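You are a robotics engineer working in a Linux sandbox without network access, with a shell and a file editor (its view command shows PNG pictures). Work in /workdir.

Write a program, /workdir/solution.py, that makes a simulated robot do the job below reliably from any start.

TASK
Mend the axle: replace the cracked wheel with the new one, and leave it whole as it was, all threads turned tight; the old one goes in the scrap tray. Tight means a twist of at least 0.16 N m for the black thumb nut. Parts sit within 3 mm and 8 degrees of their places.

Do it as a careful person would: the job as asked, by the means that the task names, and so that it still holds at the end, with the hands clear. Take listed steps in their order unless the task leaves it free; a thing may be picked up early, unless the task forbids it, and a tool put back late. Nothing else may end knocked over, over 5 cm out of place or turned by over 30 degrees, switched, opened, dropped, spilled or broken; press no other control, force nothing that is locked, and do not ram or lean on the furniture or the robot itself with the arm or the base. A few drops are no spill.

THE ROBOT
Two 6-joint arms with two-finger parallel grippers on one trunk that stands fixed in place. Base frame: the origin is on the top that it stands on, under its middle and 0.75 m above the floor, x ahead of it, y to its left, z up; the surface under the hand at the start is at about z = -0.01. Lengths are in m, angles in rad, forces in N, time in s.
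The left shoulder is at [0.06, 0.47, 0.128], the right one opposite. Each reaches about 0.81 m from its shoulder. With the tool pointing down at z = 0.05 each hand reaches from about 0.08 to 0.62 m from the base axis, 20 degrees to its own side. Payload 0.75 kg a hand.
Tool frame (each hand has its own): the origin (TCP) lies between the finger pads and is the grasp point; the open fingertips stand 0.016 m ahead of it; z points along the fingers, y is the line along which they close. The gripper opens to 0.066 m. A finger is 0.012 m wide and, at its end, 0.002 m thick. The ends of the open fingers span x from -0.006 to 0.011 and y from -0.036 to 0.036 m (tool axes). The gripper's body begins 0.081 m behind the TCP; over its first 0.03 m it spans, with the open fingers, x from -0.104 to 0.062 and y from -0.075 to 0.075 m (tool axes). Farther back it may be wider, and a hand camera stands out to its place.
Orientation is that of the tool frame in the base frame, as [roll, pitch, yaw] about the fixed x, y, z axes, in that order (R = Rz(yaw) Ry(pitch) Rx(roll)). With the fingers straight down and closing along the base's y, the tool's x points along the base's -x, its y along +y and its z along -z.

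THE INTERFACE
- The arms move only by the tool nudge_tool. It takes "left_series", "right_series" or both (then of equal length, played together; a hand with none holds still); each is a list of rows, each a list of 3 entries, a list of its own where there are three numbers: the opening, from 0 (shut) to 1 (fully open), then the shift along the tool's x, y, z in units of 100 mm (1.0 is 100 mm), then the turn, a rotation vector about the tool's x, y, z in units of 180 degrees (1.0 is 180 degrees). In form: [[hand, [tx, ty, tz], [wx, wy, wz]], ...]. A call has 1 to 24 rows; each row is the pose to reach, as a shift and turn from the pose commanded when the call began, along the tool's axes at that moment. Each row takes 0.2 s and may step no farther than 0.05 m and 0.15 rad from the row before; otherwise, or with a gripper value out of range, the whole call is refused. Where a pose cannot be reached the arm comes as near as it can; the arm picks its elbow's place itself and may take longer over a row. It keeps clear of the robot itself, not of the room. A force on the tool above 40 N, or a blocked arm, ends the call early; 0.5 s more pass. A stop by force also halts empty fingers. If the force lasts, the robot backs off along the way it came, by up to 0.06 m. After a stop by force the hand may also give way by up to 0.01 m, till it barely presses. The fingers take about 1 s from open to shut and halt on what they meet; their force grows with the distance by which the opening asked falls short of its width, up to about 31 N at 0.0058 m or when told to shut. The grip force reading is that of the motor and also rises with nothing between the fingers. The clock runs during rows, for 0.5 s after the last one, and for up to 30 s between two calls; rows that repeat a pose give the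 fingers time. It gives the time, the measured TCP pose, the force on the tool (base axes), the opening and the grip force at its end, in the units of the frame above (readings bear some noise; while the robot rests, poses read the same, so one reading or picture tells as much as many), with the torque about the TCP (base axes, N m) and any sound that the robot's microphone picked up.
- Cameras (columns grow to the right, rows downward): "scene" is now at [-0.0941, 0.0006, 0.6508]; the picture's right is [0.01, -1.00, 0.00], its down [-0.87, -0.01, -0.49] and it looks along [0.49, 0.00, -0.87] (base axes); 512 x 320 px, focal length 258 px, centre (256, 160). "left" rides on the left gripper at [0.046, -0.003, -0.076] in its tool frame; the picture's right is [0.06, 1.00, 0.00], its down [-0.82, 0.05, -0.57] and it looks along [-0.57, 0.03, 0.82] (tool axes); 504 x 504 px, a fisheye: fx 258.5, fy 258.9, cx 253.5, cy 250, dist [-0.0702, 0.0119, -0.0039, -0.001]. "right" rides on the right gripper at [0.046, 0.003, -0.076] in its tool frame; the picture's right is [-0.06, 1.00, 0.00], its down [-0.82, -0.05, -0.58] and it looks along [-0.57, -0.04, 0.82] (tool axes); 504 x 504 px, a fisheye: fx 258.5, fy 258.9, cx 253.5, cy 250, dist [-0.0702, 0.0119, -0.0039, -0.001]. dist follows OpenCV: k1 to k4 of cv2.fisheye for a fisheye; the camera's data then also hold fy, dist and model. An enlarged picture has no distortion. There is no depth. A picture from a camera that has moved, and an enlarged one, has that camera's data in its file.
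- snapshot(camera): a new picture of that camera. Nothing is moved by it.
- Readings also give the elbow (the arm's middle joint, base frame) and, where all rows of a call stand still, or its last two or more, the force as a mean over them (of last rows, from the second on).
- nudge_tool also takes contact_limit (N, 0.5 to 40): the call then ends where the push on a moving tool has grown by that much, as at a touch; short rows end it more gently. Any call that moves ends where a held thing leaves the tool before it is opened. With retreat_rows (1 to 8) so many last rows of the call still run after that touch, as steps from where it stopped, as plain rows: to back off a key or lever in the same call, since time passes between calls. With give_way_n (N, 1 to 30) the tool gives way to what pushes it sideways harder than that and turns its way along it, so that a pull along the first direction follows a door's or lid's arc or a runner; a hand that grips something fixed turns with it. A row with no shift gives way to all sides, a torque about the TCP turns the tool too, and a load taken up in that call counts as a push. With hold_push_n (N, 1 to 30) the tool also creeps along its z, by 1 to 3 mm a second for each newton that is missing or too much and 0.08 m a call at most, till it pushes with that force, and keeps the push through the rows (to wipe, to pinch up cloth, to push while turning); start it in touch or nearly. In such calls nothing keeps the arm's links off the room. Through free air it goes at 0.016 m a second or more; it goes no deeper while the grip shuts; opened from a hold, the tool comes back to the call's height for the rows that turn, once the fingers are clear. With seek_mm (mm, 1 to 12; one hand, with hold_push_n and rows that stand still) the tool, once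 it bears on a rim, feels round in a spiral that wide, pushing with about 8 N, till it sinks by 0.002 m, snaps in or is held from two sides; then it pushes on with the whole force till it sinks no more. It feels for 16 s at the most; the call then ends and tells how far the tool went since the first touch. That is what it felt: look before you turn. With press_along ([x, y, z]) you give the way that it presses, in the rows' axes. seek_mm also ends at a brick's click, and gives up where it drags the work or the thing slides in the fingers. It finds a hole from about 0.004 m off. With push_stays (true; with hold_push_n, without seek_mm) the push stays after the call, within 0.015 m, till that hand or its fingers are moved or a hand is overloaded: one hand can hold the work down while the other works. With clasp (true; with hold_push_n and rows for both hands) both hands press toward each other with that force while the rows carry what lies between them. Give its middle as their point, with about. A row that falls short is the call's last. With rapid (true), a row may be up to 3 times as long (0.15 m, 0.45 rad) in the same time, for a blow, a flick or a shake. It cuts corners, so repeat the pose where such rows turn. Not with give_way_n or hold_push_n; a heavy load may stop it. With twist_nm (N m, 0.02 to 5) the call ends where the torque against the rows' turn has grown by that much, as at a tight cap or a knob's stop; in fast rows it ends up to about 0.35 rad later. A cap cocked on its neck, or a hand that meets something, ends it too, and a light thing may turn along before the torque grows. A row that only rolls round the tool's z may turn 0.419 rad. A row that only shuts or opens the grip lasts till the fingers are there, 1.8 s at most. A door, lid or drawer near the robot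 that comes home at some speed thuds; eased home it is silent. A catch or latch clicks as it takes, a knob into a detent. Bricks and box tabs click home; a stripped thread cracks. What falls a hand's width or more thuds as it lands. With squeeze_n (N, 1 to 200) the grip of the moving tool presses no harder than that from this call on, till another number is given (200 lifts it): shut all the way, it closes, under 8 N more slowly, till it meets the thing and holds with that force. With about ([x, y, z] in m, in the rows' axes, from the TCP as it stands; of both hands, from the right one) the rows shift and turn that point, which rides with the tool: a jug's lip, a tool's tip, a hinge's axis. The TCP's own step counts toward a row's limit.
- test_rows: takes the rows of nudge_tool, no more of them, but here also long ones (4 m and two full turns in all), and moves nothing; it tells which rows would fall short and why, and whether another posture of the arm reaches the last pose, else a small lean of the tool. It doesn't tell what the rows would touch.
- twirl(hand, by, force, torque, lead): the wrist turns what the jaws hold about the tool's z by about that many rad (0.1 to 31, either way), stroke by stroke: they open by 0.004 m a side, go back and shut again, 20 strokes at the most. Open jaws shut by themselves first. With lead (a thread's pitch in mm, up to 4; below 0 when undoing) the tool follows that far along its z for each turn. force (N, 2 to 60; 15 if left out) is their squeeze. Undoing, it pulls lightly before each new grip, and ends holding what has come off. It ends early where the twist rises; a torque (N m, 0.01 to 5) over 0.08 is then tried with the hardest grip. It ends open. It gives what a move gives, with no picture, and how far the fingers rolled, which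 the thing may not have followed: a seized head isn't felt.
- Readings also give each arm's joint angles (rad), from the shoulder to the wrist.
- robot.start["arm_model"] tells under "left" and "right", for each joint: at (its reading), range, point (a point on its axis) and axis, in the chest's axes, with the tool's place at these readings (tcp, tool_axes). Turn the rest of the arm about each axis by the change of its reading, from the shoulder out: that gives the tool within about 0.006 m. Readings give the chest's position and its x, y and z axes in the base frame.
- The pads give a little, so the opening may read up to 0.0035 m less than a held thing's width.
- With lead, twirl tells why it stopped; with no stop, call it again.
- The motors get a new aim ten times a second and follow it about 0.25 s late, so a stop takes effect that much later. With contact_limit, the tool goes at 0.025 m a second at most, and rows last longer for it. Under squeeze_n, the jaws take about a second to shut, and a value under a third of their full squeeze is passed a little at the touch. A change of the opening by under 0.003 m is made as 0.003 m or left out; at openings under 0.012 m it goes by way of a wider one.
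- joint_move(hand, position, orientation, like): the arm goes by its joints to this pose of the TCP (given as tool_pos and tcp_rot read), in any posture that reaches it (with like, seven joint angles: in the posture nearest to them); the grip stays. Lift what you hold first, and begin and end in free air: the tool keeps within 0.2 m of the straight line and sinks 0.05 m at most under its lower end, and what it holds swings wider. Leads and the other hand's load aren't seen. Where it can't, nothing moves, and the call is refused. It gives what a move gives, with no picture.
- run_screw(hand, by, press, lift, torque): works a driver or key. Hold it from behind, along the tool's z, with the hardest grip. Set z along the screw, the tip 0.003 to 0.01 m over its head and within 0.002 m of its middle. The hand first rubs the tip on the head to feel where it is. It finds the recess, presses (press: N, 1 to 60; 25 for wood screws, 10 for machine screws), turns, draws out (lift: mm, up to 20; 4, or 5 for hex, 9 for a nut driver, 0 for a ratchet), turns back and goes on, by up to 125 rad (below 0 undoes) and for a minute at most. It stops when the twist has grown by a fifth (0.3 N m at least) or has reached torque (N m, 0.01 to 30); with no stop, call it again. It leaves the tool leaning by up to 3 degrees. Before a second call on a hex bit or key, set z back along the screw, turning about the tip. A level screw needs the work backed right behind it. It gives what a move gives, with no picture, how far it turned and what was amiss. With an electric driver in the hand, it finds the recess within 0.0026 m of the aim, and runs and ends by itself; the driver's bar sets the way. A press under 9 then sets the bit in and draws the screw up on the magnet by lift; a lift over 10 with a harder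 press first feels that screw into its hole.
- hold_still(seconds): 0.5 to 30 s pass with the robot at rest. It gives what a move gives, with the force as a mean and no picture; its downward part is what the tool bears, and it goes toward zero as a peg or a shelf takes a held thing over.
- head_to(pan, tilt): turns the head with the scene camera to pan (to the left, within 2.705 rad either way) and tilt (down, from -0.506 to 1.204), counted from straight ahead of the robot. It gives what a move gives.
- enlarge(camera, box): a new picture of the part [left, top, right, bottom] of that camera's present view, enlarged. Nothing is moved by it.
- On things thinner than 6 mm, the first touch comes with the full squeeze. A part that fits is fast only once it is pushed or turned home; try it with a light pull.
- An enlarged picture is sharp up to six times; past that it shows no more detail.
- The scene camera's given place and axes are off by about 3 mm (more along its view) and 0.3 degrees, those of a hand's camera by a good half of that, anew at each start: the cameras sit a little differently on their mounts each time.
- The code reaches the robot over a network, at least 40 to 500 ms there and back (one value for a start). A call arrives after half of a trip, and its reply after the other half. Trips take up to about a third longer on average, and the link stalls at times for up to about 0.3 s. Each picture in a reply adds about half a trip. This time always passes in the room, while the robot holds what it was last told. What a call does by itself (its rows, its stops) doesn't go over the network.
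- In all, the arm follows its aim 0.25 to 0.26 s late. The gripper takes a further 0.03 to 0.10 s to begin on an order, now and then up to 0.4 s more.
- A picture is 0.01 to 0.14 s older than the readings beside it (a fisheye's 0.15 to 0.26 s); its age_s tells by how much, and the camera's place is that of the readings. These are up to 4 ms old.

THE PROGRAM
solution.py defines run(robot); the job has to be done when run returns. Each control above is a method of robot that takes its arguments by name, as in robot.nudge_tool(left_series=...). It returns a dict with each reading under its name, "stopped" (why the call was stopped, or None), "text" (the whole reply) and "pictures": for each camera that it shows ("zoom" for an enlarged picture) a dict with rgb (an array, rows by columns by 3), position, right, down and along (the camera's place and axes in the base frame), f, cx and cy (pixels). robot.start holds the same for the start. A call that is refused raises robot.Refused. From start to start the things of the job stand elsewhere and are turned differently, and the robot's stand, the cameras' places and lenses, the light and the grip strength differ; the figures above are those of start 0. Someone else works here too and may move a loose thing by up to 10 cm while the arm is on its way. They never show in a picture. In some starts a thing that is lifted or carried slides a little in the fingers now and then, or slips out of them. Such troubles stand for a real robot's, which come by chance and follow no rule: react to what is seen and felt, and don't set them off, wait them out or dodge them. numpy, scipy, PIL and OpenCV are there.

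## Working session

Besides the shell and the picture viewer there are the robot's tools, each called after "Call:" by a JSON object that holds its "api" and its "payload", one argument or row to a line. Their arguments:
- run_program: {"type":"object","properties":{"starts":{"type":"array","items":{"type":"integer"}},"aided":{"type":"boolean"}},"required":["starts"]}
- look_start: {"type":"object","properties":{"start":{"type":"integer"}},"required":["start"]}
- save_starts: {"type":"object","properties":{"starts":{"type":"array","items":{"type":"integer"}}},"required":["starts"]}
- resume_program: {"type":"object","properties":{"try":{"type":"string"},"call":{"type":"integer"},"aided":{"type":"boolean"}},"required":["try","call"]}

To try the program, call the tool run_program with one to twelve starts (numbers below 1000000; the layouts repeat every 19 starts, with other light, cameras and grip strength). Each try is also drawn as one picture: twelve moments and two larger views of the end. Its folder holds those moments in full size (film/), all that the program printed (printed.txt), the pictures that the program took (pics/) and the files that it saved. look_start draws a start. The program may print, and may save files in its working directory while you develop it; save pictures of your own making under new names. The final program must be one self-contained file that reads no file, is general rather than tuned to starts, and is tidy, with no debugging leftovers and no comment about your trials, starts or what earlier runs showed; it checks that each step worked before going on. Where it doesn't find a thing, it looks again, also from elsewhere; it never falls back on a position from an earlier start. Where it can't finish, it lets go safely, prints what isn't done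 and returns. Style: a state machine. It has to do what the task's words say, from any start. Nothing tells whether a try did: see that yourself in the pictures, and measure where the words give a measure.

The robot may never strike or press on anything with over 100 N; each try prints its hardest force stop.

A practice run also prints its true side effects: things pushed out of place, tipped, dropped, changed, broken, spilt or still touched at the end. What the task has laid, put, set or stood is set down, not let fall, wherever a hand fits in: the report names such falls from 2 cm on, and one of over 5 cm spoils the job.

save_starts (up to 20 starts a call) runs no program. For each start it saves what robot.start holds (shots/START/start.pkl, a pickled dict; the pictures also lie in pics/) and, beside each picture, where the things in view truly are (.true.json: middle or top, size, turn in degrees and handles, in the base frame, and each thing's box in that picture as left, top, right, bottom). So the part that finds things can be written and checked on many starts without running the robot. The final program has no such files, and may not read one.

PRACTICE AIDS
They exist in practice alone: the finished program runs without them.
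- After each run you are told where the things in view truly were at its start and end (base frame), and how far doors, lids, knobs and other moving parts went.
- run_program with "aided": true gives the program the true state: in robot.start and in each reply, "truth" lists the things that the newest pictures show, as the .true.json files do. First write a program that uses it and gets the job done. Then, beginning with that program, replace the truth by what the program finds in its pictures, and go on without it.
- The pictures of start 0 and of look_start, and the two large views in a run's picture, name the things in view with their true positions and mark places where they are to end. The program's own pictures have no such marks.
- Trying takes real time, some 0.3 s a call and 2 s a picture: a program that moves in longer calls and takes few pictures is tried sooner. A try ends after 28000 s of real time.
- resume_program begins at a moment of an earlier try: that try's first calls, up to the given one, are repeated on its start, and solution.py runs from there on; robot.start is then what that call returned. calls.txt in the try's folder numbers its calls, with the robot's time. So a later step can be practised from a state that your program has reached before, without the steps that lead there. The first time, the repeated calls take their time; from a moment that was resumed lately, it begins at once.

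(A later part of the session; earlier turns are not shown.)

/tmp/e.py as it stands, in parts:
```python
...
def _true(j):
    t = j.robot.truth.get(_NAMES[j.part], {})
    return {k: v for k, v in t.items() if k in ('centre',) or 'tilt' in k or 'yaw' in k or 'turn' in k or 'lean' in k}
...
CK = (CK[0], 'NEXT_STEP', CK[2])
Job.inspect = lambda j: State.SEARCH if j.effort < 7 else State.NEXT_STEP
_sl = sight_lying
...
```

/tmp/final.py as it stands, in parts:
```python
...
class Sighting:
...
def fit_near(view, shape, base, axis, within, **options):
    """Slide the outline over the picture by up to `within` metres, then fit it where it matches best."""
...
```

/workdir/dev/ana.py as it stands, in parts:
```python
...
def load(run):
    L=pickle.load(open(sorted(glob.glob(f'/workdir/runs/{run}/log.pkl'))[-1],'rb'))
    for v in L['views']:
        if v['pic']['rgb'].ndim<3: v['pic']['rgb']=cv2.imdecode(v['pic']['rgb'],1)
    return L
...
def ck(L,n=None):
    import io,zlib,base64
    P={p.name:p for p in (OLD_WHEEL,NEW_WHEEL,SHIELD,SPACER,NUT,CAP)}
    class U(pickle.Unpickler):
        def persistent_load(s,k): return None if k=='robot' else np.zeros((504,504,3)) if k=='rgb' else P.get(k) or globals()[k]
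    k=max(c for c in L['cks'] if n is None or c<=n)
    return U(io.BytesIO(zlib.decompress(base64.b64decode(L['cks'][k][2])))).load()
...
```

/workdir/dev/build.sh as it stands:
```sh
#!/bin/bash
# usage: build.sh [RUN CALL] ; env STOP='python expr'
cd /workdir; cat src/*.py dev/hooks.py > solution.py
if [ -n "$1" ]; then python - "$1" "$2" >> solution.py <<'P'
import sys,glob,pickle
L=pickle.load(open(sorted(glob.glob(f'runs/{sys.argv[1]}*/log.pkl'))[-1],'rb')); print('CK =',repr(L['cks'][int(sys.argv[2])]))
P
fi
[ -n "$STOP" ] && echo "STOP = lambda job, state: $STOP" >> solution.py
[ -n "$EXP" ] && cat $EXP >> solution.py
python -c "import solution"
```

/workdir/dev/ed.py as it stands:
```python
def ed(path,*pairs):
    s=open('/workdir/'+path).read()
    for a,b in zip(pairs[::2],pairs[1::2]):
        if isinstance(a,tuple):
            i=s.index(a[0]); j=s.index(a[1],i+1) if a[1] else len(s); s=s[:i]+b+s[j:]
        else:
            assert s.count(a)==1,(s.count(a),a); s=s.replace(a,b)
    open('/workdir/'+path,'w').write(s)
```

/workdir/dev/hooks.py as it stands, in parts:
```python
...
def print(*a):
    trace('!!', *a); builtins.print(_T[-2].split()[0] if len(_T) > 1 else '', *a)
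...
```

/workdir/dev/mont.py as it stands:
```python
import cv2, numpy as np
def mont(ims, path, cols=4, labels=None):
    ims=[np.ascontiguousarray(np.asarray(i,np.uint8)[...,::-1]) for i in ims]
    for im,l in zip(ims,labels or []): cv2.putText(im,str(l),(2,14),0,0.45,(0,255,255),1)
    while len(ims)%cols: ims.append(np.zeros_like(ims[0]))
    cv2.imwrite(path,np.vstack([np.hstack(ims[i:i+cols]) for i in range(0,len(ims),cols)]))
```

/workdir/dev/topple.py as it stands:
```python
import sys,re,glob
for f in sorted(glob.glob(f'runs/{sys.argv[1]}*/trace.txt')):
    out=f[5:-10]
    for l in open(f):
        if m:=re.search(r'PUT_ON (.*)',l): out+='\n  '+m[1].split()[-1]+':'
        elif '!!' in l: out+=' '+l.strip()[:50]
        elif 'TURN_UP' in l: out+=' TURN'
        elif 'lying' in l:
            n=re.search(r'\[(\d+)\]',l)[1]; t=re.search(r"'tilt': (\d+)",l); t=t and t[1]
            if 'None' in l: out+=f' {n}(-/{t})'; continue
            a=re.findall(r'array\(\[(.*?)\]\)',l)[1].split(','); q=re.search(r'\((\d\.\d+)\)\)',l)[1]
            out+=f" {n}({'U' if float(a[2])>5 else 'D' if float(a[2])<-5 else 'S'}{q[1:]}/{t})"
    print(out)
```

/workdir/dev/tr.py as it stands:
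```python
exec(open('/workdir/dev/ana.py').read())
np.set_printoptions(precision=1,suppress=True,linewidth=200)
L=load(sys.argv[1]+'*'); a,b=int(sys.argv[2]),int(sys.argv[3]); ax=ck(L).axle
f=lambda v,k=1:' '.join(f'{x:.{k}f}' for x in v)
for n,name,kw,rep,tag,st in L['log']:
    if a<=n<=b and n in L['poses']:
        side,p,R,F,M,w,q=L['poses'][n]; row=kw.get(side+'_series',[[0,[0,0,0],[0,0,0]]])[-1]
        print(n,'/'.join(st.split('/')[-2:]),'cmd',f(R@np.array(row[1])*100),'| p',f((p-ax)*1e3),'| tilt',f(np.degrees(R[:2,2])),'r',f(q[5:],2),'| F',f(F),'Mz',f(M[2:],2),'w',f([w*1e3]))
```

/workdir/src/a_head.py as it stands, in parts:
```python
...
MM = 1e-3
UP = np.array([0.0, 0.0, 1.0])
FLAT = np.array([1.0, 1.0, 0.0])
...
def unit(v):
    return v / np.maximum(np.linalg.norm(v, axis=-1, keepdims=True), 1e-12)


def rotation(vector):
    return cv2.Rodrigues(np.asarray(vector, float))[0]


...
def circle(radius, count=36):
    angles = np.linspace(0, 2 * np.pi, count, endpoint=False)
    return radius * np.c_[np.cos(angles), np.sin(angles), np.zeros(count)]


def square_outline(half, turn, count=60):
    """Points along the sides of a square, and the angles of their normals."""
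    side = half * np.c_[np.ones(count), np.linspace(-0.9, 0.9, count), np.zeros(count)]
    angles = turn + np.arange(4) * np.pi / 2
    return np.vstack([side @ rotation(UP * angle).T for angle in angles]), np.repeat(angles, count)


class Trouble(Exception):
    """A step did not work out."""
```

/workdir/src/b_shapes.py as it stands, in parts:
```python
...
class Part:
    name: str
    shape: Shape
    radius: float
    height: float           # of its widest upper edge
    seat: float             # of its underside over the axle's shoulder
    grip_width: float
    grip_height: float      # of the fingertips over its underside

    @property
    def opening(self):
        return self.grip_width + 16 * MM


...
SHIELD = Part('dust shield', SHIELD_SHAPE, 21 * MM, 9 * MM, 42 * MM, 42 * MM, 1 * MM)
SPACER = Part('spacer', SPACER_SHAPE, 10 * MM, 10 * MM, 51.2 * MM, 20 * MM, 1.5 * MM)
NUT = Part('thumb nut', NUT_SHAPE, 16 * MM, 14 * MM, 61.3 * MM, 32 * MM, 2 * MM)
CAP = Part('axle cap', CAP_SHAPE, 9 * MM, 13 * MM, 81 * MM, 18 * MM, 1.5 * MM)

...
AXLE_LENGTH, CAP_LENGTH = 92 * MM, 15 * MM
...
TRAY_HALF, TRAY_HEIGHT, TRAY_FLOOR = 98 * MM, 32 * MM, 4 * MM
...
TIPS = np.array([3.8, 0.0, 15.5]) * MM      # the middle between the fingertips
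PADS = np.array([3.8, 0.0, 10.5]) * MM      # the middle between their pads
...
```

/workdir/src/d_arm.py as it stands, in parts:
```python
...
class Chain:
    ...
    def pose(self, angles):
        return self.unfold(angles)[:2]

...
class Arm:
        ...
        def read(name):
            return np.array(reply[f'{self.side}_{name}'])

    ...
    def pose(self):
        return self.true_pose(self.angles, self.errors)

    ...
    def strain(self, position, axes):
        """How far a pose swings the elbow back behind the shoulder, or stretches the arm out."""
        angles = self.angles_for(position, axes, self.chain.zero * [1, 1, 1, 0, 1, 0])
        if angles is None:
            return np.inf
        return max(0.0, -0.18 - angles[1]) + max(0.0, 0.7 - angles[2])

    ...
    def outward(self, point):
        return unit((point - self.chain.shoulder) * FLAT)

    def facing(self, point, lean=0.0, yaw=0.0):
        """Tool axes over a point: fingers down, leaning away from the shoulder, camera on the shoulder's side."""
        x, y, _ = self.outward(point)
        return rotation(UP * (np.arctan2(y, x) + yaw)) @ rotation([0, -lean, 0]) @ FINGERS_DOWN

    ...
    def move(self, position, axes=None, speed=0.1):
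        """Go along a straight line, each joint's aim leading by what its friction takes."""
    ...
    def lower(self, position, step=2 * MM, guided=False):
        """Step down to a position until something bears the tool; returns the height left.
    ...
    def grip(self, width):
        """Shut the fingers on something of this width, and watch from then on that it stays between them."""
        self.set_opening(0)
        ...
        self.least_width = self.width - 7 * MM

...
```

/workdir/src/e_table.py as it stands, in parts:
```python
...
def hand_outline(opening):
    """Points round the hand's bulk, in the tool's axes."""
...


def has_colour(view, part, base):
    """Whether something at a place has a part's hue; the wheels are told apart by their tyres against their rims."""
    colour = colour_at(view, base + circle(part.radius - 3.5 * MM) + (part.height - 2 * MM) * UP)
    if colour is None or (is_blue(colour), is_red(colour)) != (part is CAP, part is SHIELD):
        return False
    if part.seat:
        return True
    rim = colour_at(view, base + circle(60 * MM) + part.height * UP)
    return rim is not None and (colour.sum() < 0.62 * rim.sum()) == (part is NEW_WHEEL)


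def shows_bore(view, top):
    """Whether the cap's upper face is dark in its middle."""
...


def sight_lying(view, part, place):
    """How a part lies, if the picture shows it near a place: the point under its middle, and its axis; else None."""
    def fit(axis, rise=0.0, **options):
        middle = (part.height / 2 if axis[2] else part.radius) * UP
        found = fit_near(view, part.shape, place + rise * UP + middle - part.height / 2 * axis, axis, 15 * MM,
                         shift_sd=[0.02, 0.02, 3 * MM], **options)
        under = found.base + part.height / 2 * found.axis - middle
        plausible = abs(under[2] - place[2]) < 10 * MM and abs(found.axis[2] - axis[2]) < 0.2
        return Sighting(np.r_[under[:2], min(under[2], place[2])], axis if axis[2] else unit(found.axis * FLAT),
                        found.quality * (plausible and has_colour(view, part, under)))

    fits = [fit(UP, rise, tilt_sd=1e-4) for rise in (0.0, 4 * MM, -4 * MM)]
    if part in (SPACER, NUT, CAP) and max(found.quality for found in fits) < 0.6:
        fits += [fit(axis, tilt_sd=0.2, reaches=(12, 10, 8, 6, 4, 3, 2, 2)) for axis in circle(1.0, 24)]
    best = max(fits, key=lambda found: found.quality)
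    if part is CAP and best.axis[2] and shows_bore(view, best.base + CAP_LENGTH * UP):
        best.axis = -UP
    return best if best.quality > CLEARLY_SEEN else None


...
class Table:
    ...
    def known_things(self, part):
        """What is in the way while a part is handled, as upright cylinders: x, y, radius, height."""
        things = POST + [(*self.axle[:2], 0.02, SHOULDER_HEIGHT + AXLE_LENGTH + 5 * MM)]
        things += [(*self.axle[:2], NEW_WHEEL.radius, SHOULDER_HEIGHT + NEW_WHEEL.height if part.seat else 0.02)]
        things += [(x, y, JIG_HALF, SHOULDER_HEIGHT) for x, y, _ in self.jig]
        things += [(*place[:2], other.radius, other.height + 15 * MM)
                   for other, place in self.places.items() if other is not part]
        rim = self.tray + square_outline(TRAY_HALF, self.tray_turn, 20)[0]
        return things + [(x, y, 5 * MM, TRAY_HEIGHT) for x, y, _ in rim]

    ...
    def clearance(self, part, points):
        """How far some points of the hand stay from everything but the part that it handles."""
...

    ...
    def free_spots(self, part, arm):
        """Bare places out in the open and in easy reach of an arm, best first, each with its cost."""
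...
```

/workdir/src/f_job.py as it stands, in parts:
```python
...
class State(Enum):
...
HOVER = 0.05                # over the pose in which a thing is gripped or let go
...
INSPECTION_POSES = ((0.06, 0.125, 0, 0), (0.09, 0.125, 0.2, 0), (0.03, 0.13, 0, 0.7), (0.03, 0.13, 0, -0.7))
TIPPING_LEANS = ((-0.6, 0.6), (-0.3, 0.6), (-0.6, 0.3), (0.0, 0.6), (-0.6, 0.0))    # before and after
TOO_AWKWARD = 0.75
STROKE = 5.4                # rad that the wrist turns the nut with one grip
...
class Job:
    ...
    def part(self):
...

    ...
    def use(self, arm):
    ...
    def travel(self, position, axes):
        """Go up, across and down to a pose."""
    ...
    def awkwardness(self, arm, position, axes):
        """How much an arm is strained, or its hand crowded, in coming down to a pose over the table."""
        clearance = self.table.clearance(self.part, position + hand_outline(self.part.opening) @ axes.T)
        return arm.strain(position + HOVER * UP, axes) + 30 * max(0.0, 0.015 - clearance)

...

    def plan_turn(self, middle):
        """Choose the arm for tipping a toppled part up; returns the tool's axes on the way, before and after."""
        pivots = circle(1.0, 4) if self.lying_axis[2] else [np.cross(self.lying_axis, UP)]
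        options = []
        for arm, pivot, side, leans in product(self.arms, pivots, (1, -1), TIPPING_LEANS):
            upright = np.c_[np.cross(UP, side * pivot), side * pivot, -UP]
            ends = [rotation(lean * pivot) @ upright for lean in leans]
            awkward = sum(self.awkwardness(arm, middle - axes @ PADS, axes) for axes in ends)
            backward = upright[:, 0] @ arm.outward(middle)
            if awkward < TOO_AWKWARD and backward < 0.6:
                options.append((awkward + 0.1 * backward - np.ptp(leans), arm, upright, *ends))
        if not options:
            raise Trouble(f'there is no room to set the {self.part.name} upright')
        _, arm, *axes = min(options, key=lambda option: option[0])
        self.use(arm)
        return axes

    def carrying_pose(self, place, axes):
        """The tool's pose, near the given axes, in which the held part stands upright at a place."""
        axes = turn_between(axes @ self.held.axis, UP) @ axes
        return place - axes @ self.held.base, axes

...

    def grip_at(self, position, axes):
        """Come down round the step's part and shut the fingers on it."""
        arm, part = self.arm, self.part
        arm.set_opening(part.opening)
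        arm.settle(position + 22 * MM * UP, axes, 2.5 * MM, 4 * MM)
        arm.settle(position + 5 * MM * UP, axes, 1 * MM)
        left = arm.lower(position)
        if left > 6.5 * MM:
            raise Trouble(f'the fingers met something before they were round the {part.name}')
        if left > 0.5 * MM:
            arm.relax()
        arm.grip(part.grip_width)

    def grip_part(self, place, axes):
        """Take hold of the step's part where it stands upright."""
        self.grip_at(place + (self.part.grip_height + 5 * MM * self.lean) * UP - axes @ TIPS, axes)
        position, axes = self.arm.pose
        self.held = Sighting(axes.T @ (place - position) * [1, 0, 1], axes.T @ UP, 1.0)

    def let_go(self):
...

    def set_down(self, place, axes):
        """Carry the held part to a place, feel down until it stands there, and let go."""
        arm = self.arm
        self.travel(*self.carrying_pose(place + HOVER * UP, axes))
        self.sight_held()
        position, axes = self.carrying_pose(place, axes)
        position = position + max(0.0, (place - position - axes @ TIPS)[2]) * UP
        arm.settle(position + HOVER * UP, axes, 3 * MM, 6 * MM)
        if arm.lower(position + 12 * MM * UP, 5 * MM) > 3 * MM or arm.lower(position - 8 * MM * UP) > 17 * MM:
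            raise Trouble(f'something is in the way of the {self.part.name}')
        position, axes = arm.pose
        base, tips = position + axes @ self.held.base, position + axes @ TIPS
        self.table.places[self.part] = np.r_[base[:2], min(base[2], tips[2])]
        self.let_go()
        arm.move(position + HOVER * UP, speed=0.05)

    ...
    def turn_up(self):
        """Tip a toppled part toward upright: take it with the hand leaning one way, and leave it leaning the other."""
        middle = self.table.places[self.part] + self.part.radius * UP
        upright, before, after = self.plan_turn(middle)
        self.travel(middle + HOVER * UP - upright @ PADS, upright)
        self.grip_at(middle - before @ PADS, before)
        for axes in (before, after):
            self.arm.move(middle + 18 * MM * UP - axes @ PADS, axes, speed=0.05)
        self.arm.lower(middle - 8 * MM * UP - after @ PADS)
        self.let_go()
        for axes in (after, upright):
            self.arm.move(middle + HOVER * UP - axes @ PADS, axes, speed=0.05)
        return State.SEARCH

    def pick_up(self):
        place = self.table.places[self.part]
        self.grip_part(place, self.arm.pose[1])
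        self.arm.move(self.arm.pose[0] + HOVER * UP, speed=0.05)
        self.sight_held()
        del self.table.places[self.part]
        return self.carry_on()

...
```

```bash
cd /workdir && cat > dev/turns.py <<'E'
import pickle,sys,numpy as np,glob
L=pickle.load(open(glob.glob(f'runs/{sys.argv[1]}*/log.pkl')[0],'rb'))
N={'axle cap':'blue axle cap','spacer':'steel spacer','thumb nut':'black thumb nut'}
row=[];cur=None
for n,name,kw,rep,tag,stack in L['log']:
    if tag.startswith('TURN_UP'):
        t=[t for t in rep.get('truth') or [] if t['name']==N[tag[8:]]]
        if not row: row=[f'{n} {tag[-6:]}']
        if n in L['poses'] and ('grip/' in stack or 'grip_at' not in stack) and 'travel' not in stack:
            R=L['poses'][n][2]
            row.append(f"{stack.split('/')[-1][:1]}{np.degrees(np.arccos(-R[2,2])):.0f}:{t[0]['tilt'] if t else '-'}")
    elif row: print(' '.join(row)); row=[]
E
python dev/turns.py 047 | cut -c1-170; python dev/tr.py 047_start56823 1268 1277 | cut -c1-130
```

```text
285 le cap s35:90 m35:90 m0:55 c0:55 p0:55 c0:55 c1:54 c1:54 c1:54 c1:54 c1:54 c1:54 c1:54 c1:54 c1:54 c1:55 r1:57 s1:90 m0:90 m0:90
320 le cap s34:90 m35:90 m0:56 c1:55 c1:55 c1:55 c1:55 c1:55 c1:55 c1:55 c1:55 c1:55 c1:55 c1:55 c1:55 r1:55 s1:86 m0:86 m0:86
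353 le cap s35:88 m35:87 m0:53 c0:52 c0:52 c1:52 c1:52 c1:52 c1:52 c1:52 c1:52 c1:52 c1:52 c1:52 c1:52 r1:52 s0:86 m0:86 m0:86
387 le cap s35:88 m35:88 m17:36 c18:35 p18:35 c18:35 p18:35 c18:35 c18:35 c18:35 c18:35 c19:35 c19:35 c18:35 c19:35 c18:35 c18:35 c18:35 c19:35 r19:35 s18:0 m17:0 m0:0
513 mb nut s34:- m34:- m1:- c0:- c0:- c1:- p0:- c0:- c0:- c1:- c1:- c1:- c1:- c0:- r0:- s0:- m0:- m0:-
611 le cap s35:-
655 le cap s34:- m34:- m17:- c17:- c17:- c17:- c17:- c17:- c17:- c18:- c18:- c17:- c17:- c18:- r18:- s17:- m17:- m0:-
687 le cap s17:- m17:- m34:- c34:- c35:- c35:- p35:- c35:- c35:- c35:- c35:- c35:- c35:- r35:- s35:- m34:- m0:-
715 le cap s34:- m34:- m17:- c17:- c17:- p17:- c17:- c18:- c18:- c18:- c18:- c18:- c18:- c18:- r18:- s18:- m17:- m0:-
748 le cap s35:- m34:- m33:- c34:- p34:- p34:- c35:- c35:- c35:- p35:- c35:- c35:- c35:- c35:- c36:- r36:- s35:- m34:- m0:-
784 le cap s35:- m35:- m17:- c17:- c17:- c17:- c17:- c17:- c18:- c18:- p18:- c18:- c18:- c18:- r18:- s18:- m17:- m0:-
956 le cap s35:87 m35:87 m0:52 c0:52 c1:51 p1:51 c1:51 c1:51 c1:51 c1:51 c1:51 c1:51 c1:51 c1:51 c1:51 c1:53 r1:53 s1:180 m0:180 m0:180
1014 le cap s35:180 m34:179 m17:129 c17:128 c17:128 c17:128 c17:128 c18:128 c18:128 c18:127 c18:128 c18:128 c18:128 c18:128 r18:128 s17:180 m17:180 m0:180
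1047 le cap s17:180 m17:180 m34:130 c34:129 c34:129 c34:129 c35:129 c35:128 c35:128 c35:128 c35:128 c35:128 r35:128 s35:180 m34:180 m0:180
1074 le cap s17:180 m17:180 m34:129 c35:128 c35:128 c34:129 c34:129 p34:129 c35:128 c35:128 p35:128 r35:128 s35:180 m35:180 m0:180
1101 le cap s35:180 m34:179 m17:129 c17:128 c17:128 c17:128 c17:128 p17:128 c18:128 c18:128 c18:128 c18:127 c18:128 c18:128 c18:127 r18:127 s17:180 m17:180 m0:180
1134 le cap s34:180 m34:179 m16:129 c17:129 c17:128 c17:128 c17:128 c18:128 c18:128 c18:128 c17:128 c17:128 c18:128 c18:128 r18:128 s18:180 m17:180 m0:180
1166 le cap s34:180 m34:179 m16:129 c17:129 p17:129 p17:129 p17:128 c17:128 p17:128 c17:128 c18:128 c18:128 c18:128 c18:128 c18:128 c18:128 r17:128 s17:180 m17:180 m0:180
1201 le cap s34:180 m34:180 m16:129 c17:129 c17:129 c17:129 c17:128 c17:128 c18:128 c18:128 c18:128 c18:128 c18:128 c18:128 r17:128 s17:180 m17:180 m0:180
1233 le cap s35:180 m34:179 m16:129 c17:128 p17:128 p17:128 c17:128 c18:127 c18:127 c18:127 c18:127 c18:127 c18:127 c18:127 c18:127 r18:128 s17:180 m17:180 m0:180
1266 le cap s34:179 m35:179 m34:112 c35:111 p35:111 c35:112 c35:112
1337 spacer s35:90 m35:90 m34:21 c35:21 c35:21 p35:21 c34:21 c35:21 c35:21 c35:21 c35:20 c35:21 c35:21 c35:21 c35:21 c35:21 c35:21 c35:21 r35:20 s35:0 m34:0 m0:0
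1268 travel/move cmd 2.1 48.9 -119.9 | p -181.8 202.7 9.8 | tilt -0.1 0.2 r -0.13 | F -0.7 -1.8 2.8 Mz 0.04 w 65.6
1269 grip_at/set_opening cmd 0.0 0.0 0.0 | p -181.8 202.4 9.4 | tilt -0.2 -0.0 r -0.14 | F 1.2 -1.3 2.9 Mz 0.05 w 33.5
1270 settle/move cmd -0.7 15.4 -34.4 | p -181.8 197.8 -23.7 | tilt -0.1 32.1 r -0.09 | F 0.5 4.8 0.7 Mz -0.07 w 33.5
1271 settle/move cmd 1.2 -0.5 -17.6 | p -181.7 194.2 -39.7 | tilt -0.1 31.8 r -0.09 | F 0.2 0.9 1.7 Mz -0.07 w 33.5
1272 settle/correct cmd 0.2 1.6 1.1 | p -181.9 195.8 -39.9 | tilt -0.1 32.3 r -0.09 | F 0.4 2.3 0.6 Mz 0.05 w 33.5
1273 lower/correct cmd 0.5 0.4 -1.8 | p -181.3 195.4 -40.5 | tilt 0.2 32.2 r -0.09 | F 0.3 0.2 1.8 Mz -0.03 w 33.5
1274 lower/correct cmd -0.0 0.7 -1.6 | p -181.2 195.5 -41.9 | tilt 0.3 32.4 r -0.09 | F 0.4 -1.4 2.2 Mz -0.03 w 33.5
1275 lower/correct cmd -0.0 0.7 -1.7 | p -181.2 195.5 -42.2 | tilt 0.3 32.4 r -0.09 | F 0.1 -1.5 1.7 Mz 0.03 w 33.5
1276 lower/press cmd 0.1 -0.3 -1.0 | p -181.2 195.3 -42.5 | tilt 0.3 32.4 r -0.09 | F 0.0 -1.0 5.3 Mz 0.00 w 33.5
1277 grip_at/relax cmd 0.5 -1.0 4.1 | p -181.2 195.4 -42.6 | tilt 0.2 32.3 r -0.09 | F 0.0 -5.6 3.4 Mz 0.06 w 33.5
```

```bash
cd /workdir && python - <<'E'
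import pickle,glob,numpy as np
print('least wrist bend in normal runs', sorted(round(min(p[6][4] for p in pickle.load(open(f,'rb'))['poses'].values()),2) for f in glob.glob('runs/035*/log.pkl'))[:4])
L=pickle.load(open('runs/047_start56823/log.pkl','rb')); print('at refusal',[np.round(L['poses'][n][6],2) for n in (1283,1284) if n in L['poses']])
exec(open('dev/ed.py').read())
ed('src/d_arm.py','''swings the elbow back behind the shoulder, or stretches the arm out."""''','''swings the elbow back behind the shoulder, or straightens the elbow or the wrist."""''',
''' + max(0.0, 0.7 - angles[2])''',''' + max(0.0, 0.7 - angles[2]) + 3 * max(0.0, 0.3 - angles[4])''')
ed('src/e_table.py',('    def fit(axis, rise','    return best if best.quality'),'''    def fit(axis, rise=0.0, **options):
        middle = (part.height / 2 if axis is UP else part.radius) * UP
        found = fit_near(view, part.shape, place + rise * UP + middle - part.height / 2 * axis, axis, 15 * MM,
                         shift_sd=[0.02, 0.02, 3 * MM], **options)
        under = found.base + part.height / 2 * found.axis - middle
        plausible = abs(under[2] - place[2]) < 10 * MM and abs(found.axis[2] - axis[2]) < 0.2
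        return Sighting(np.r_[under[:2], min(under[2], place[2])], UP if axis is UP else found.axis,
                        found.quality * (plausible and has_colour(view, part, under)))

    fits = [fit(UP, rise, tilt_sd=1e-4) for rise in (0.0, 4 * MM, -4 * MM)]
    if max(found.quality for found in fits) < 0.6:
        fits += [fit(np.sin(tilt) * way + np.cos(tilt) * UP, tilt_sd=0.2, reaches=(12, 10, 8, 6, 4, 3, 2, 2))
                 for tilt in np.radians(part.toppled_tilts) for way in circle(1.0, 24)]
    best = max(fits, key=lambda found: found.quality)
    if part is CAP and best.axis is UP and shows_bore(view, best.base + CAP_LENGTH * UP):
        best.axis = -UP
''')
ed('src/b_shapes.py','''    grip_height: float      # of the fingertips over its underside
''','''    grip_height: float      # of the fingertips over its underside
    toppled_tilts: tuple = ()   # degrees at which it can rest on its side
''','20 * MM, 1.5 * MM)','20 * MM, 1.5 * MM, (90,))','32 * MM, 2 * MM)','32 * MM, 2 * MM, (90,))','18 * MM, 1.5 * MM)','18 * MM, 1.5 * MM, (90, 135))')
ed('src/f_job.py',('    def plan_turn','    def carrying_pose'),'''    def leaning_cost(self, arm, place, upright, lean):
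        """How awkward it is for an arm to hold a toppled part at a place, leaning about the line of its grip."""
        if upright[:, 0] @ arm.outward(place) > 0.6:
            return np.inf
        return self.awkwardness(arm, *leaning_pose(self.part, place, upright, lean))

    def plan_toppled_grip(self, place):
        """Choose the arm for a toppled part; returns the tool's upright axes, its lean, and which way rights it."""
        options = []
        pivots = circle(1.0, 6) if self.lying_axis[2] == -1 else [unit(np.cross(self.lying_axis, UP))]
        for arm, pivot, way, lean in product(self.arms, pivots, (1, -1), np.linspace(0, TIPPING_LEAN, 3)):
            upright = np.c_[np.cross(UP, way * pivot), way * pivot, -UP]
            awkward = self.leaning_cost(arm, place, upright, -way * lean)
            if awkward < TOO_AWKWARD:
                options.append((awkward - lean + 0.1 * upright[:, 0] @ arm.outward(place), arm, upright, lean, way))
        if not options:
            raise Trouble(f'no hand fits in to set the {self.part.name} upright')
        _, arm, upright, lean, way = min(options, key=lambda option: option[0])
        self.use(arm)
        return upright, -way * lean, way

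    def plan_tipping_spot(self):
        """A free place, and upright axes from which the tool can lean both ways there."""
        for _, spot in self.table.free_spots(self.part, self.arm)[:1500:10]:
            for yaw in (1.5, -1.5, 1.0, -1.0, 2.0, -2.0, 0.5, -0.5, 0.0):
                upright = self.arm.facing(spot, yaw=yaw)
                if all(self.leaning_cost(self.arm, spot, upright, way * TIPPING_LEAN) < 0.05 for way in (1, -1)):
                    return spot, upright
        raise Trouble(f'there is no room to set the {self.part.name} upright')

''',('        middle = self.table.places[self.part] + self.part.radius','    def pick_up'),'''        part, place = self.part, self.table.places[self.part]
        upright, lean, way = self.plan_toppled_grip(place)
        spot, upright_there = self.plan_tipping_spot()
        self.travel(*leaning_pose(part, place + HOVER * UP, upright))
        self.grip_at(*leaning_pose(part, place, upright, lean))
        self.straighten_up(place, upright)
        self.table.places[part] = spot
        self.travel(*leaning_pose(part, spot + HOVER * UP, upright_there))
        position, axes = leaning_pose(part, spot, upright_there, way * TIPPING_LEAN)
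        self.arm.move(position + 15 * MM * UP, axes, speed=0.05)
        self.arm.lower(position - 10 * MM * UP)
        self.let_go()
        self.straighten_up(spot, upright_there)
        return State.SEARCH

''','''    def set_down(self''','''    def straighten_up(self, place, upright):
        self.arm.move(self.arm.pose[0] + 25 * MM * UP, speed=0.05)
        self.arm.move(*leaning_pose(self.part, place + HOVER * UP, upright))

    def set_down(self''','''TIPPING_LEANS = ((-0.6, 0.6), (-0.3, 0.6), (-0.6, 0.3), (0.0, 0.6), (-0.6, 0.0))    # before and after
''','''TIPPING_LEAN = 0.6          # rad that the hand can lean with its fingertips on the table
''')
ed('src/e_table.py','''def has_colour(''','''def leaning_pose(part, place, upright, lean=0.0):
    """The tool's pose with its pads on a toppled part, leaning from upright axes about the line of its grip."""
    axes = upright @ rotation([0, lean, 0])
    return place + part.radius * UP - axes @ PADS, axes


def has_colour(''')
E
sed -i 's/j.robot.truth.get/j.robot.now.get/' dev/exp_topple.py
(echo "SEED=2; PLAN=[CAP,SPACER,NUT,CAP,SPACER,NUT,CAP,SPACER,CAP]"; cat dev/exp_topple.py) > /tmp/e.py; EXP=/tmp/e.py dev/build.sh 041 239
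```

```text
least wrist bend in normal runs [np.float64(0.59), np.float64(0.6), np.float64(0.67), np.float64(0.71)]
at refusal [array([ 1.39, -0.32,  2.76,  0.57,  0.09, -0.43]), array([ 1.39, -0.31,  2.76,  0.63,  0.08, -0.33])]
```

Call:
{"api": "resume_program", "payload": {
  "try": "041_start56823",
  "call": 239,
  "aided": true
}}

```text
start 56823: the program ran to its end; ended at 1849 s after 650 calls; force stops 4, the hardest at 52 N; side effects: none; picture: runs/048_start56823/film.png
truly, at the start (base frame, m): new wheel middle [0.255, 0.277, 0.013], turned -38.0 degrees; red dust shield middle [0.28, -0.003, 0.099], turned -92.0 degrees; black thumb nut middle [0.28, -0.003, 0.121], turned -92.0 degrees; blue axle cap middle [0.28, -0.003, 0.141], turned -92.0 degrees; cracked wheel middle [0.28, -0.003, 0.073], turned -92.0 degrees; scrap tray top [0.297, -0.301, -0.004], turned -70.0 degrees; scrap tray middle [0.297, -0.301, 0.008], turned -70.0 degrees; wheel leaflet middle [0.618, 0.074, 0.125], turned -78.0 degrees
truly, at the end (base frame, m): new wheel middle [0.255, 0.277, 0.013], turned -38.0 degrees; red dust shield middle [0.28, -0.003, 0.099], turned -95.0 degrees; steel spacer middle [0.159, -0.229, 0.002], turned -37.0 degrees; black thumb nut middle [0.225, -0.076, 0.008], turned -131.0 degrees; blue axle cap middle [0.117, 0.144, 0.0], turned 58.0 degrees; cracked wheel middle [0.28, -0.003, 0.073], turned -92.0 degrees; scrap tray top [0.299, -0.298, -0.004], turned -70.0 degrees; scrap tray middle [0.299, -0.298, 0.008], turned -70.0 degrees; wheel leaflet middle [0.618, 0.074, 0.125], turned -78.0 degrees
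<539 TURN_UP: stopped in row 1 (right hand): the force on the tool passed its limit at 52 N (the readings are from after the stop); the commanded pose is now the measured one
<553 TURN_UP: stopped in row 1 (right hand): the force on the tool passed its limit at 49 N (the readings are from after the stop); the commanded pose is now the measured one
[605] TURN_UP: no hand fits in to set the thumb nut upright
[613] TURN_UP: no hand fits in to set the thumb nut upright
[663] TURN_UP: the right arm cannot reach [0.1 0.1 0.2]
[673] TURN_UP: the right arm cannot reach [0.1 0.1 0.2]
<688 TURN_UP: stopped in row 1 (right hand): the force on the tool passed its limit at 49 N (the readings are from after the stop); the commanded pose is now the measured one
<702 TURN_UP: stopped in row 1 (right hand): the force on the tool passed its limit at 47 N (the readings are from after the stop); the commanded pose is now the measured one
[884] END 889 1848.9 steps left 0
```

```bash
cd /workdir && python dev/topple.py 048
```

```text
048_start56823 245(U.8/0)
  cap: 281(S.65/86) 285(S.78/86) TURN 318(U.9/0) 325(U.97/0)
  spacer: 360(U.93/0) 364(U.96/0) 369(U.76/0)
  nut: 404(U.68/180) 409(U.73/180) 416(U.81/0)
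  cap: 451(S.52/86) 455(S.76/86) TURN 486(U.84/0) 493(U.96/0)
  spacer: 529(S.69/90) 533(S.74/90) TURN !! TURN_UP: stopped in row 1 (right hand): the for 547(S.82/90) TURN !! TURN_UP: stopped in row 1 (right hand): the for 562(U.75/180)
  nut: 601(S.61/90) 605(S.83/90) TURN !! TURN_UP: no hand fits in to set the thumb nut u 613(S.85/90) TURN !! TURN_UP: no hand fits in to set the thumb nut u 622(U.81/0)
  cap: 659(D.57/180) 663(D.71/180) TURN !! TURN_UP: the right arm cannot reach [0.1 0.1 0. 673(D.71/180) TURN !! TURN_UP: the right arm cannot reach [0.1 0.1 0. 682(S.74/90) TURN !! TURN_UP: stopped in row 1 (right hand): the for 696(S.74/90) TURN !! TURN_UP: stopped in row 1 (right hand): the for 711(-/180) 730(D.71/180) 734(D.72/180) TURN 773(S.7/86) TURN 813(U.8/0)
  cap: 849(S.53/86) 853(S.79/86) TURN 884(U.85/0) !! END 889 1848.9 steps left 0
```

```bash
cd /workdir && python - <<'E'
exec(open('dev/ana.py').read())
L=load('048_start56823')
st={e[0]:e for e in L['log']}
for n in [*range(535,541),*range(685,690)]:
    if n in L['poses']:
        side,p,R,F,M,w,a=L['poses'][n]; print(n,st[n][5][-22:],side[0],np.round(p*1e3),'x',R[:,0],'z',R[:,2],np.round(F),a)
for n in (533,682,663):
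    j=ck(L,n); j.use=lambda arm:setattr(j,'arm',arm); pl=j.table.places[j.part]
    u,lean,way=j.plan_toppled_grip(pl); p,R=leaning_pose(j.part,pl,u,lean)
    print(n,j.arm.side,np.round(pl*1e3),lean,'clear',j.table.clearance(j.part,p+hand_outline(j.part.opening)@R.T).round(3),'strain',j.arm.strain(p+HOVER*UP,R),'tray',np.round(j.table.tray*1e3))
E
```

```text
535 turn_up/travel/move r [ 170. -180.  184.] x [-0.61 -0.79  0.  ] z [ 0.   -0.01 -1.  ] [-3. -5. -2.] [ 1.19 -0.11  1.86 -0.01  1.39  0.25]
536 turn_up/travel/move r [ 153. -227.   64.] x [-0.61 -0.79 -0.  ] z [ 0.  0. -1.] [-1.  2.  2.] [ 1.19 -0.12  2.31 -0.01  0.94  0.26]
537 up/grip_at/set_opening r [ 153. -227.   63.] x [-0.61 -0.79 -0.  ] z [ 0.  0. -1.] [-0.  2.  2.] [ 1.18 -0.12  2.31 -0.    0.94  0.25]
538 up/grip_at/settle/move r [ 153. -226.   45.] x [-0.58 -0.75 -0.32] z [ 0.19  0.26 -0.95] [-2. -5. 21.] [ 1.27 -0.25  2.55 -0.21  0.52  0.5 ]
539 grip_at/settle/correct r [ 153. -225.   45.] x [-0.59 -0.74 -0.33] z [ 0.2   0.27 -0.94] [ 0. -1.  6.] [ 1.27 -0.25  2.56 -0.23  0.51  0.53]
540 recover/let_go/relax r [ 153. -225.   46.] x [-0.58 -0.74 -0.33] z [ 0.2   0.27 -0.94] [-1. -2.  6.] [ 1.28 -0.25  2.56 -0.23  0.51  0.53]
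685 turn_up/travel/move r [ 148. -229.   61.] x [-0.57 -0.82 -0.  ] z [ 0.  0. -1.] [1. 1. 3.] [ 1.2  -0.13  2.32 -0.    0.93  0.22]
686 up/grip_at/set_opening r [ 148. -229.   61.] x [-0.57 -0.82 -0.  ] z [ 0.  0. -1.] [-0.  1.  2.] [ 1.2  -0.13  2.32 -0.    0.93  0.22]
687 up/grip_at/settle/move r [ 152. -223.   45.] x [-0.48 -0.68  0.56] z [-0.32 -0.46 -0.83] [-4. -6. 32.] [1.12 0.31 1.95 0.09 1.45 0.1 ]
688 grip_at/settle/correct r [ 152. -223.   45.] x [-0.48 -0.68  0.56] z [-0.32 -0.46 -0.83] [1. 1. 5.] [1.12 0.31 1.95 0.09 1.45 0.1 ]
689 recover/let_go/relax r [ 152. -223.   45.] x [-0.48 -0.68  0.56] z [-0.32 -0.46 -0.83] [1. 2. 6.] [1.12 0.31 1.95 0.09 1.45 0.1 ]
533 right [ 150. -232.   -9.] -0.3 clear -0.004 strain 0.12045262889208813 tray [ 280. -300.    2.]
682 right [ 147. -231.   -9.] 0.6 clear -0.005 strain 0.0 tray [ 280. -300.    2.]
663 right [ 93. 180.  -2.] -0.6 clear 0.026 strain 0.0 tray [ 280. -300.    2.]
```

```bash
cd /workdir && python - <<'E'
exec(open('dev/ana.py').read())
out=[]
for f in sorted(glob.glob('runs/0[23]*/log.pkl')):
    if int(f[5:8])<27: continue
    L=pickle.load(open(f,'rb'))
    for n,name,kw,rep,tag,stack in L['log']:
        if (tag.startswith('PICK_UP') and stack.endswith('grip/set_opening')) or (tag.startswith('SCRAP') and stack.endswith('let_go/set_opening')):
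            try:
                j=ck(L,n); p,R=L['poses'][n][1:3]
                out.append((round(j.table.clearance(j.part,p+hand_outline(j.part.opening)@R.T)*1e3),f[5:-8],tag))
            except Exception as e: pass
print(len(out),len({int(o[1][9:])%19 for o in out}),sorted(out)[:8])
E
```

```text
262 19 [(1, '033_start16', 'PICK_UP dust shield'), (12, '034_start121', 'PICK_UP spacer'), (12, '035_start130', 'PICK_UP axle cap'), (12, '035_start132', 'PICK_UP dust shield'), (15, '034_start123', 'PICK_UP spacer'), (16, '033_start119', 'PICK_UP axle cap'), (16, '033_start120', 'PICK_UP spacer'), (16, '035_start130', 'PICK_UP dust shield')]
```

```bash
cd /workdir && python - <<'E'
exec(open('dev/ed.py').read())
ed('src/e_table.py','square_outline(TRAY_HALF, self.tray_turn, 20)','square_outline(TRAY_HALF, self.tray_turn, 36)')
ed('src/f_job.py','30 * max(0.0, 0.015 - clearance)','45 * max(0.0, 0.015 - clearance)',
('    def leaning_cost','    def plan_tipping_spot'),'''    def leaning_cost(self, arm, place, upright, *leans):
        """How awkward it is for an arm to hold a toppled part at a place, both upright and with some leans."""
        if upright[:, 0] @ arm.outward(place) > 0.6:
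            return np.inf
        return max(self.awkwardness(arm, *leaning_pose(self.part, place, upright, lean)) for lean in (0.0, *leans))

    def plan_toppled_grip(self, place):
        """Choose the arm for a toppled part: by its rim where the fingers fit in, else by its faces.

        Returns the tool's upright axes, its lean, the way of leaning that rights the part, and the width to grip.
        """
        part, axis, options = self.part, self.lying_axis, []
        lines = circle(1.0, 6) if axis[2] == -1 else [unit(np.cross(axis, UP))]
        grips = [(line, lean, part.grip_width) for line in lines for lean in np.linspace(0, TIPPING_LEAN, 3)]
        if abs(axis[2]) < 0.3:
            grips.append((unit(axis * FLAT), 0.0, part.height))
        for arm, (line, lean, width), way in product(self.arms, grips, (1, -1)):
            upright = np.c_[np.cross(UP, way * line), way * line, -UP]
            awkward = self.leaning_cost(arm, place, upright, -way * lean)
            cost = awkward - lean + 0.1 * upright[:, 0] @ arm.outward(place) + 0.25 * (width != part.grip_width)
            if awkward < TOO_AWKWARD:
                options.append((cost, arm, upright, -way * lean, way, width))
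        if not options:
            raise Trouble(f'no hand fits in to set the {part.name} upright')
        _, arm, *grip = min(options, key=lambda option: option[0])
        self.use(arm)
        return grip

''','''all(self.leaning_cost(self.arm, spot, upright, way * TIPPING_LEAN) < 0.05 for way in (1, -1)):''','''self.leaning_cost(self.arm, spot, upright, TIPPING_LEAN, -TIPPING_LEAN) < 0.05:''',
'def grip_at(self, position, axes):','def grip_at(self, position, axes, width):','''        arm.grip(part.grip_width)

    def grip_part''','''        arm.grip(width)

    def grip_part''','''        self.grip_at(place + (self.part.grip_height + 5 * MM * self.lean) * UP - axes @ TIPS, axes)
''','''        tips = place + (self.part.grip_height + 5 * MM * self.lean) * UP
        self.grip_at(tips - axes @ TIPS, axes, self.part.grip_width)
''','upright, lean, way = self.plan_toppled_grip(place)','upright, lean, way, width = self.plan_toppled_grip(place)',
'self.grip_at(*leaning_pose(part, place, upright, lean))','self.grip_at(*leaning_pose(part, place, upright, lean), width)')
E
sed -i 's/j.effort < 7/j.effort < 12/' dev/exp_topple.py
(echo "SEED=5; PLAN=[SPACER,NUT,CAP,SPACER,NUT,CAP,SPACER,NUT,SPACER]"; cat dev/exp_topple.py) > /tmp/e.py; EXP=/tmp/e.py dev/build.sh 041 239
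```

```text
(no output)
```

Call:
{"api": "resume_program", "payload": {
  "try": "041_start56823",
  "call": 239,
  "aided": true
}}

```text
start 56823: the program ran to its end; ended at 1622 s after 562 calls; force stops 0; side effects: none; picture: runs/049_start56823/film.png
truly, at the start (base frame, m): new wheel middle [0.255, 0.277, 0.013], turned -38.0 degrees; red dust shield middle [0.28, -0.003, 0.099], turned -92.0 degrees; black thumb nut middle [0.28, -0.003, 0.121], turned -92.0 degrees; blue axle cap middle [0.28, -0.003, 0.141], turned -92.0 degrees; cracked wheel middle [0.28, -0.003, 0.073], turned -92.0 degrees; scrap tray top [0.297, -0.301, -0.004], turned -70.0 degrees; scrap tray middle [0.297, -0.301, 0.008], turned -70.0 degrees; wheel leaflet middle [0.618, 0.074, 0.125], turned -78.0 degrees
truly, at the end (base frame, m): new wheel middle [0.255, 0.277, 0.013], turned -38.0 degrees; red dust shield middle [0.28, -0.003, 0.099], turned -95.0 degrees; steel spacer middle [0.502, -0.396, -0.003], turned -31.0 degrees; black thumb nut middle [0.132, -0.142, -0.001], turned 59.0 degrees; blue axle cap middle [0.111, 0.152, 0.0], turned -85.0 degrees; cracked wheel middle [0.28, -0.003, 0.073], turned -92.0 degrees; scrap tray top [0.297, -0.301, -0.004], turned -70.0 degrees; scrap tray middle [0.297, -0.301, 0.008], turned -70.0 degrees; wheel leaflet middle [0.618, 0.074, 0.125], turned -78.0 degrees
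<297 TURN_UP: the right hand has lost its hold
[797] END 801 1621.4 steps left 0
```

```bash
cd /workdir && python dev/topple.py 049
```

```text
049_start56823 244(U.96/0)
  spacer: 278(S.63/90) 282(S.78/90) TURN !! TURN_UP: the right hand has lost its hold 305(U.94/None) 310(U.74/None)
  nut: 347(U.7/None) 351(U.74/None) 357(U.8/None)
  cap: 392(S.65/None) 396(S.67/None) TURN 433(U.9/None) 440(U.96/None)
  spacer: 477(U.93/180) 481(U.97/180) 486(U.73/0)
  nut: 522(S.81/90) 526(S.83/90) TURN 561(U.55/0) 568(U.81/0)
  cap: 605(U.84/0) 609(U.79/0) 615(U.96/180)
  spacer: 651(S.69/90) 655(S.69/90) TURN 687(U.97/0) 692(U.7/0)
  nut: 733(U.67/0) 737(U.72/0) 742(U.94/0)
  spacer: 793(U.94/0) 797(U.97/0) !! END 801 1621.4 steps left 0
```

```bash
cd /workdir && wc -l src/*.py && cat src/*.py > solution.py && awk 'length>120' solution.py | head && python -c "import solution; print('ok')" && cat src/a_head.py
```

```text
   60 src/a_head.py
   83 src/b_shapes.py
  318 src/c_vision.py
  354 src/d_arm.py
  160 src/e_table.py
  637 src/f_job.py
 1612 total
ok
"""Mend the axle: take off cap, thumb nut, spacer and dust shield, swap the wheel, and put them back.

Every part is round, so each is located by fitting its circles to the edges in a hand camera's
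picture. Each arm first calibrates its joint and camera errors against the assembled axle.
A state machine then works through the steps; each state checks its result before the next begins.
"""
from contextlib import suppress
from dataclasses import dataclass
from enum import Enum, auto
from itertools import product

import cv2
import numpy as np
from scipy.optimize import least_squares
from scipy.spatial.transform import Rotation

MM = 1e-3
UP = np.array([0.0, 0.0, 1.0])
FLAT = np.array([1.0, 1.0, 0.0])
FINGERS_DOWN = np.diag([-1.0, 1.0, -1.0])
FULL_OPENING = 0.066


def unit(v):
    return v / np.maximum(np.linalg.norm(v, axis=-1, keepdims=True), 1e-12)


def rotation(vector):
    return cv2.Rodrigues(np.asarray(vector, float))[0]


def rotation_vector(matrix):
    return Rotation.from_matrix(matrix).as_rotvec()


def turn_between(a, b):
    cross = np.cross(a, b)
    return rotation(unit(cross) * np.arctan2(np.linalg.norm(cross), a @ b))


def flat_distance(a, b):
    return np.linalg.norm((np.asarray(a) - b)[..., :2], axis=-1)


def circle(radius, count=36):
    angles = np.linspace(0, 2 * np.pi, count, endpoint=False)
    return radius * np.c_[np.cos(angles), np.sin(angles), np.zeros(count)]


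def square_outline(half, turn, count=60):
    """Points along the sides of a square, and the angles of their normals."""
    side = half * np.c_[np.ones(count), np.linspace(-0.9, 0.9, count), np.zeros(count)]
    angles = turn + np.arange(4) * np.pi / 2
    return np.vstack([side @ rotation(UP * angle).T for angle in angles]), np.repeat(angles, count)


class Trouble(Exception):
    """A step did not work out."""
```

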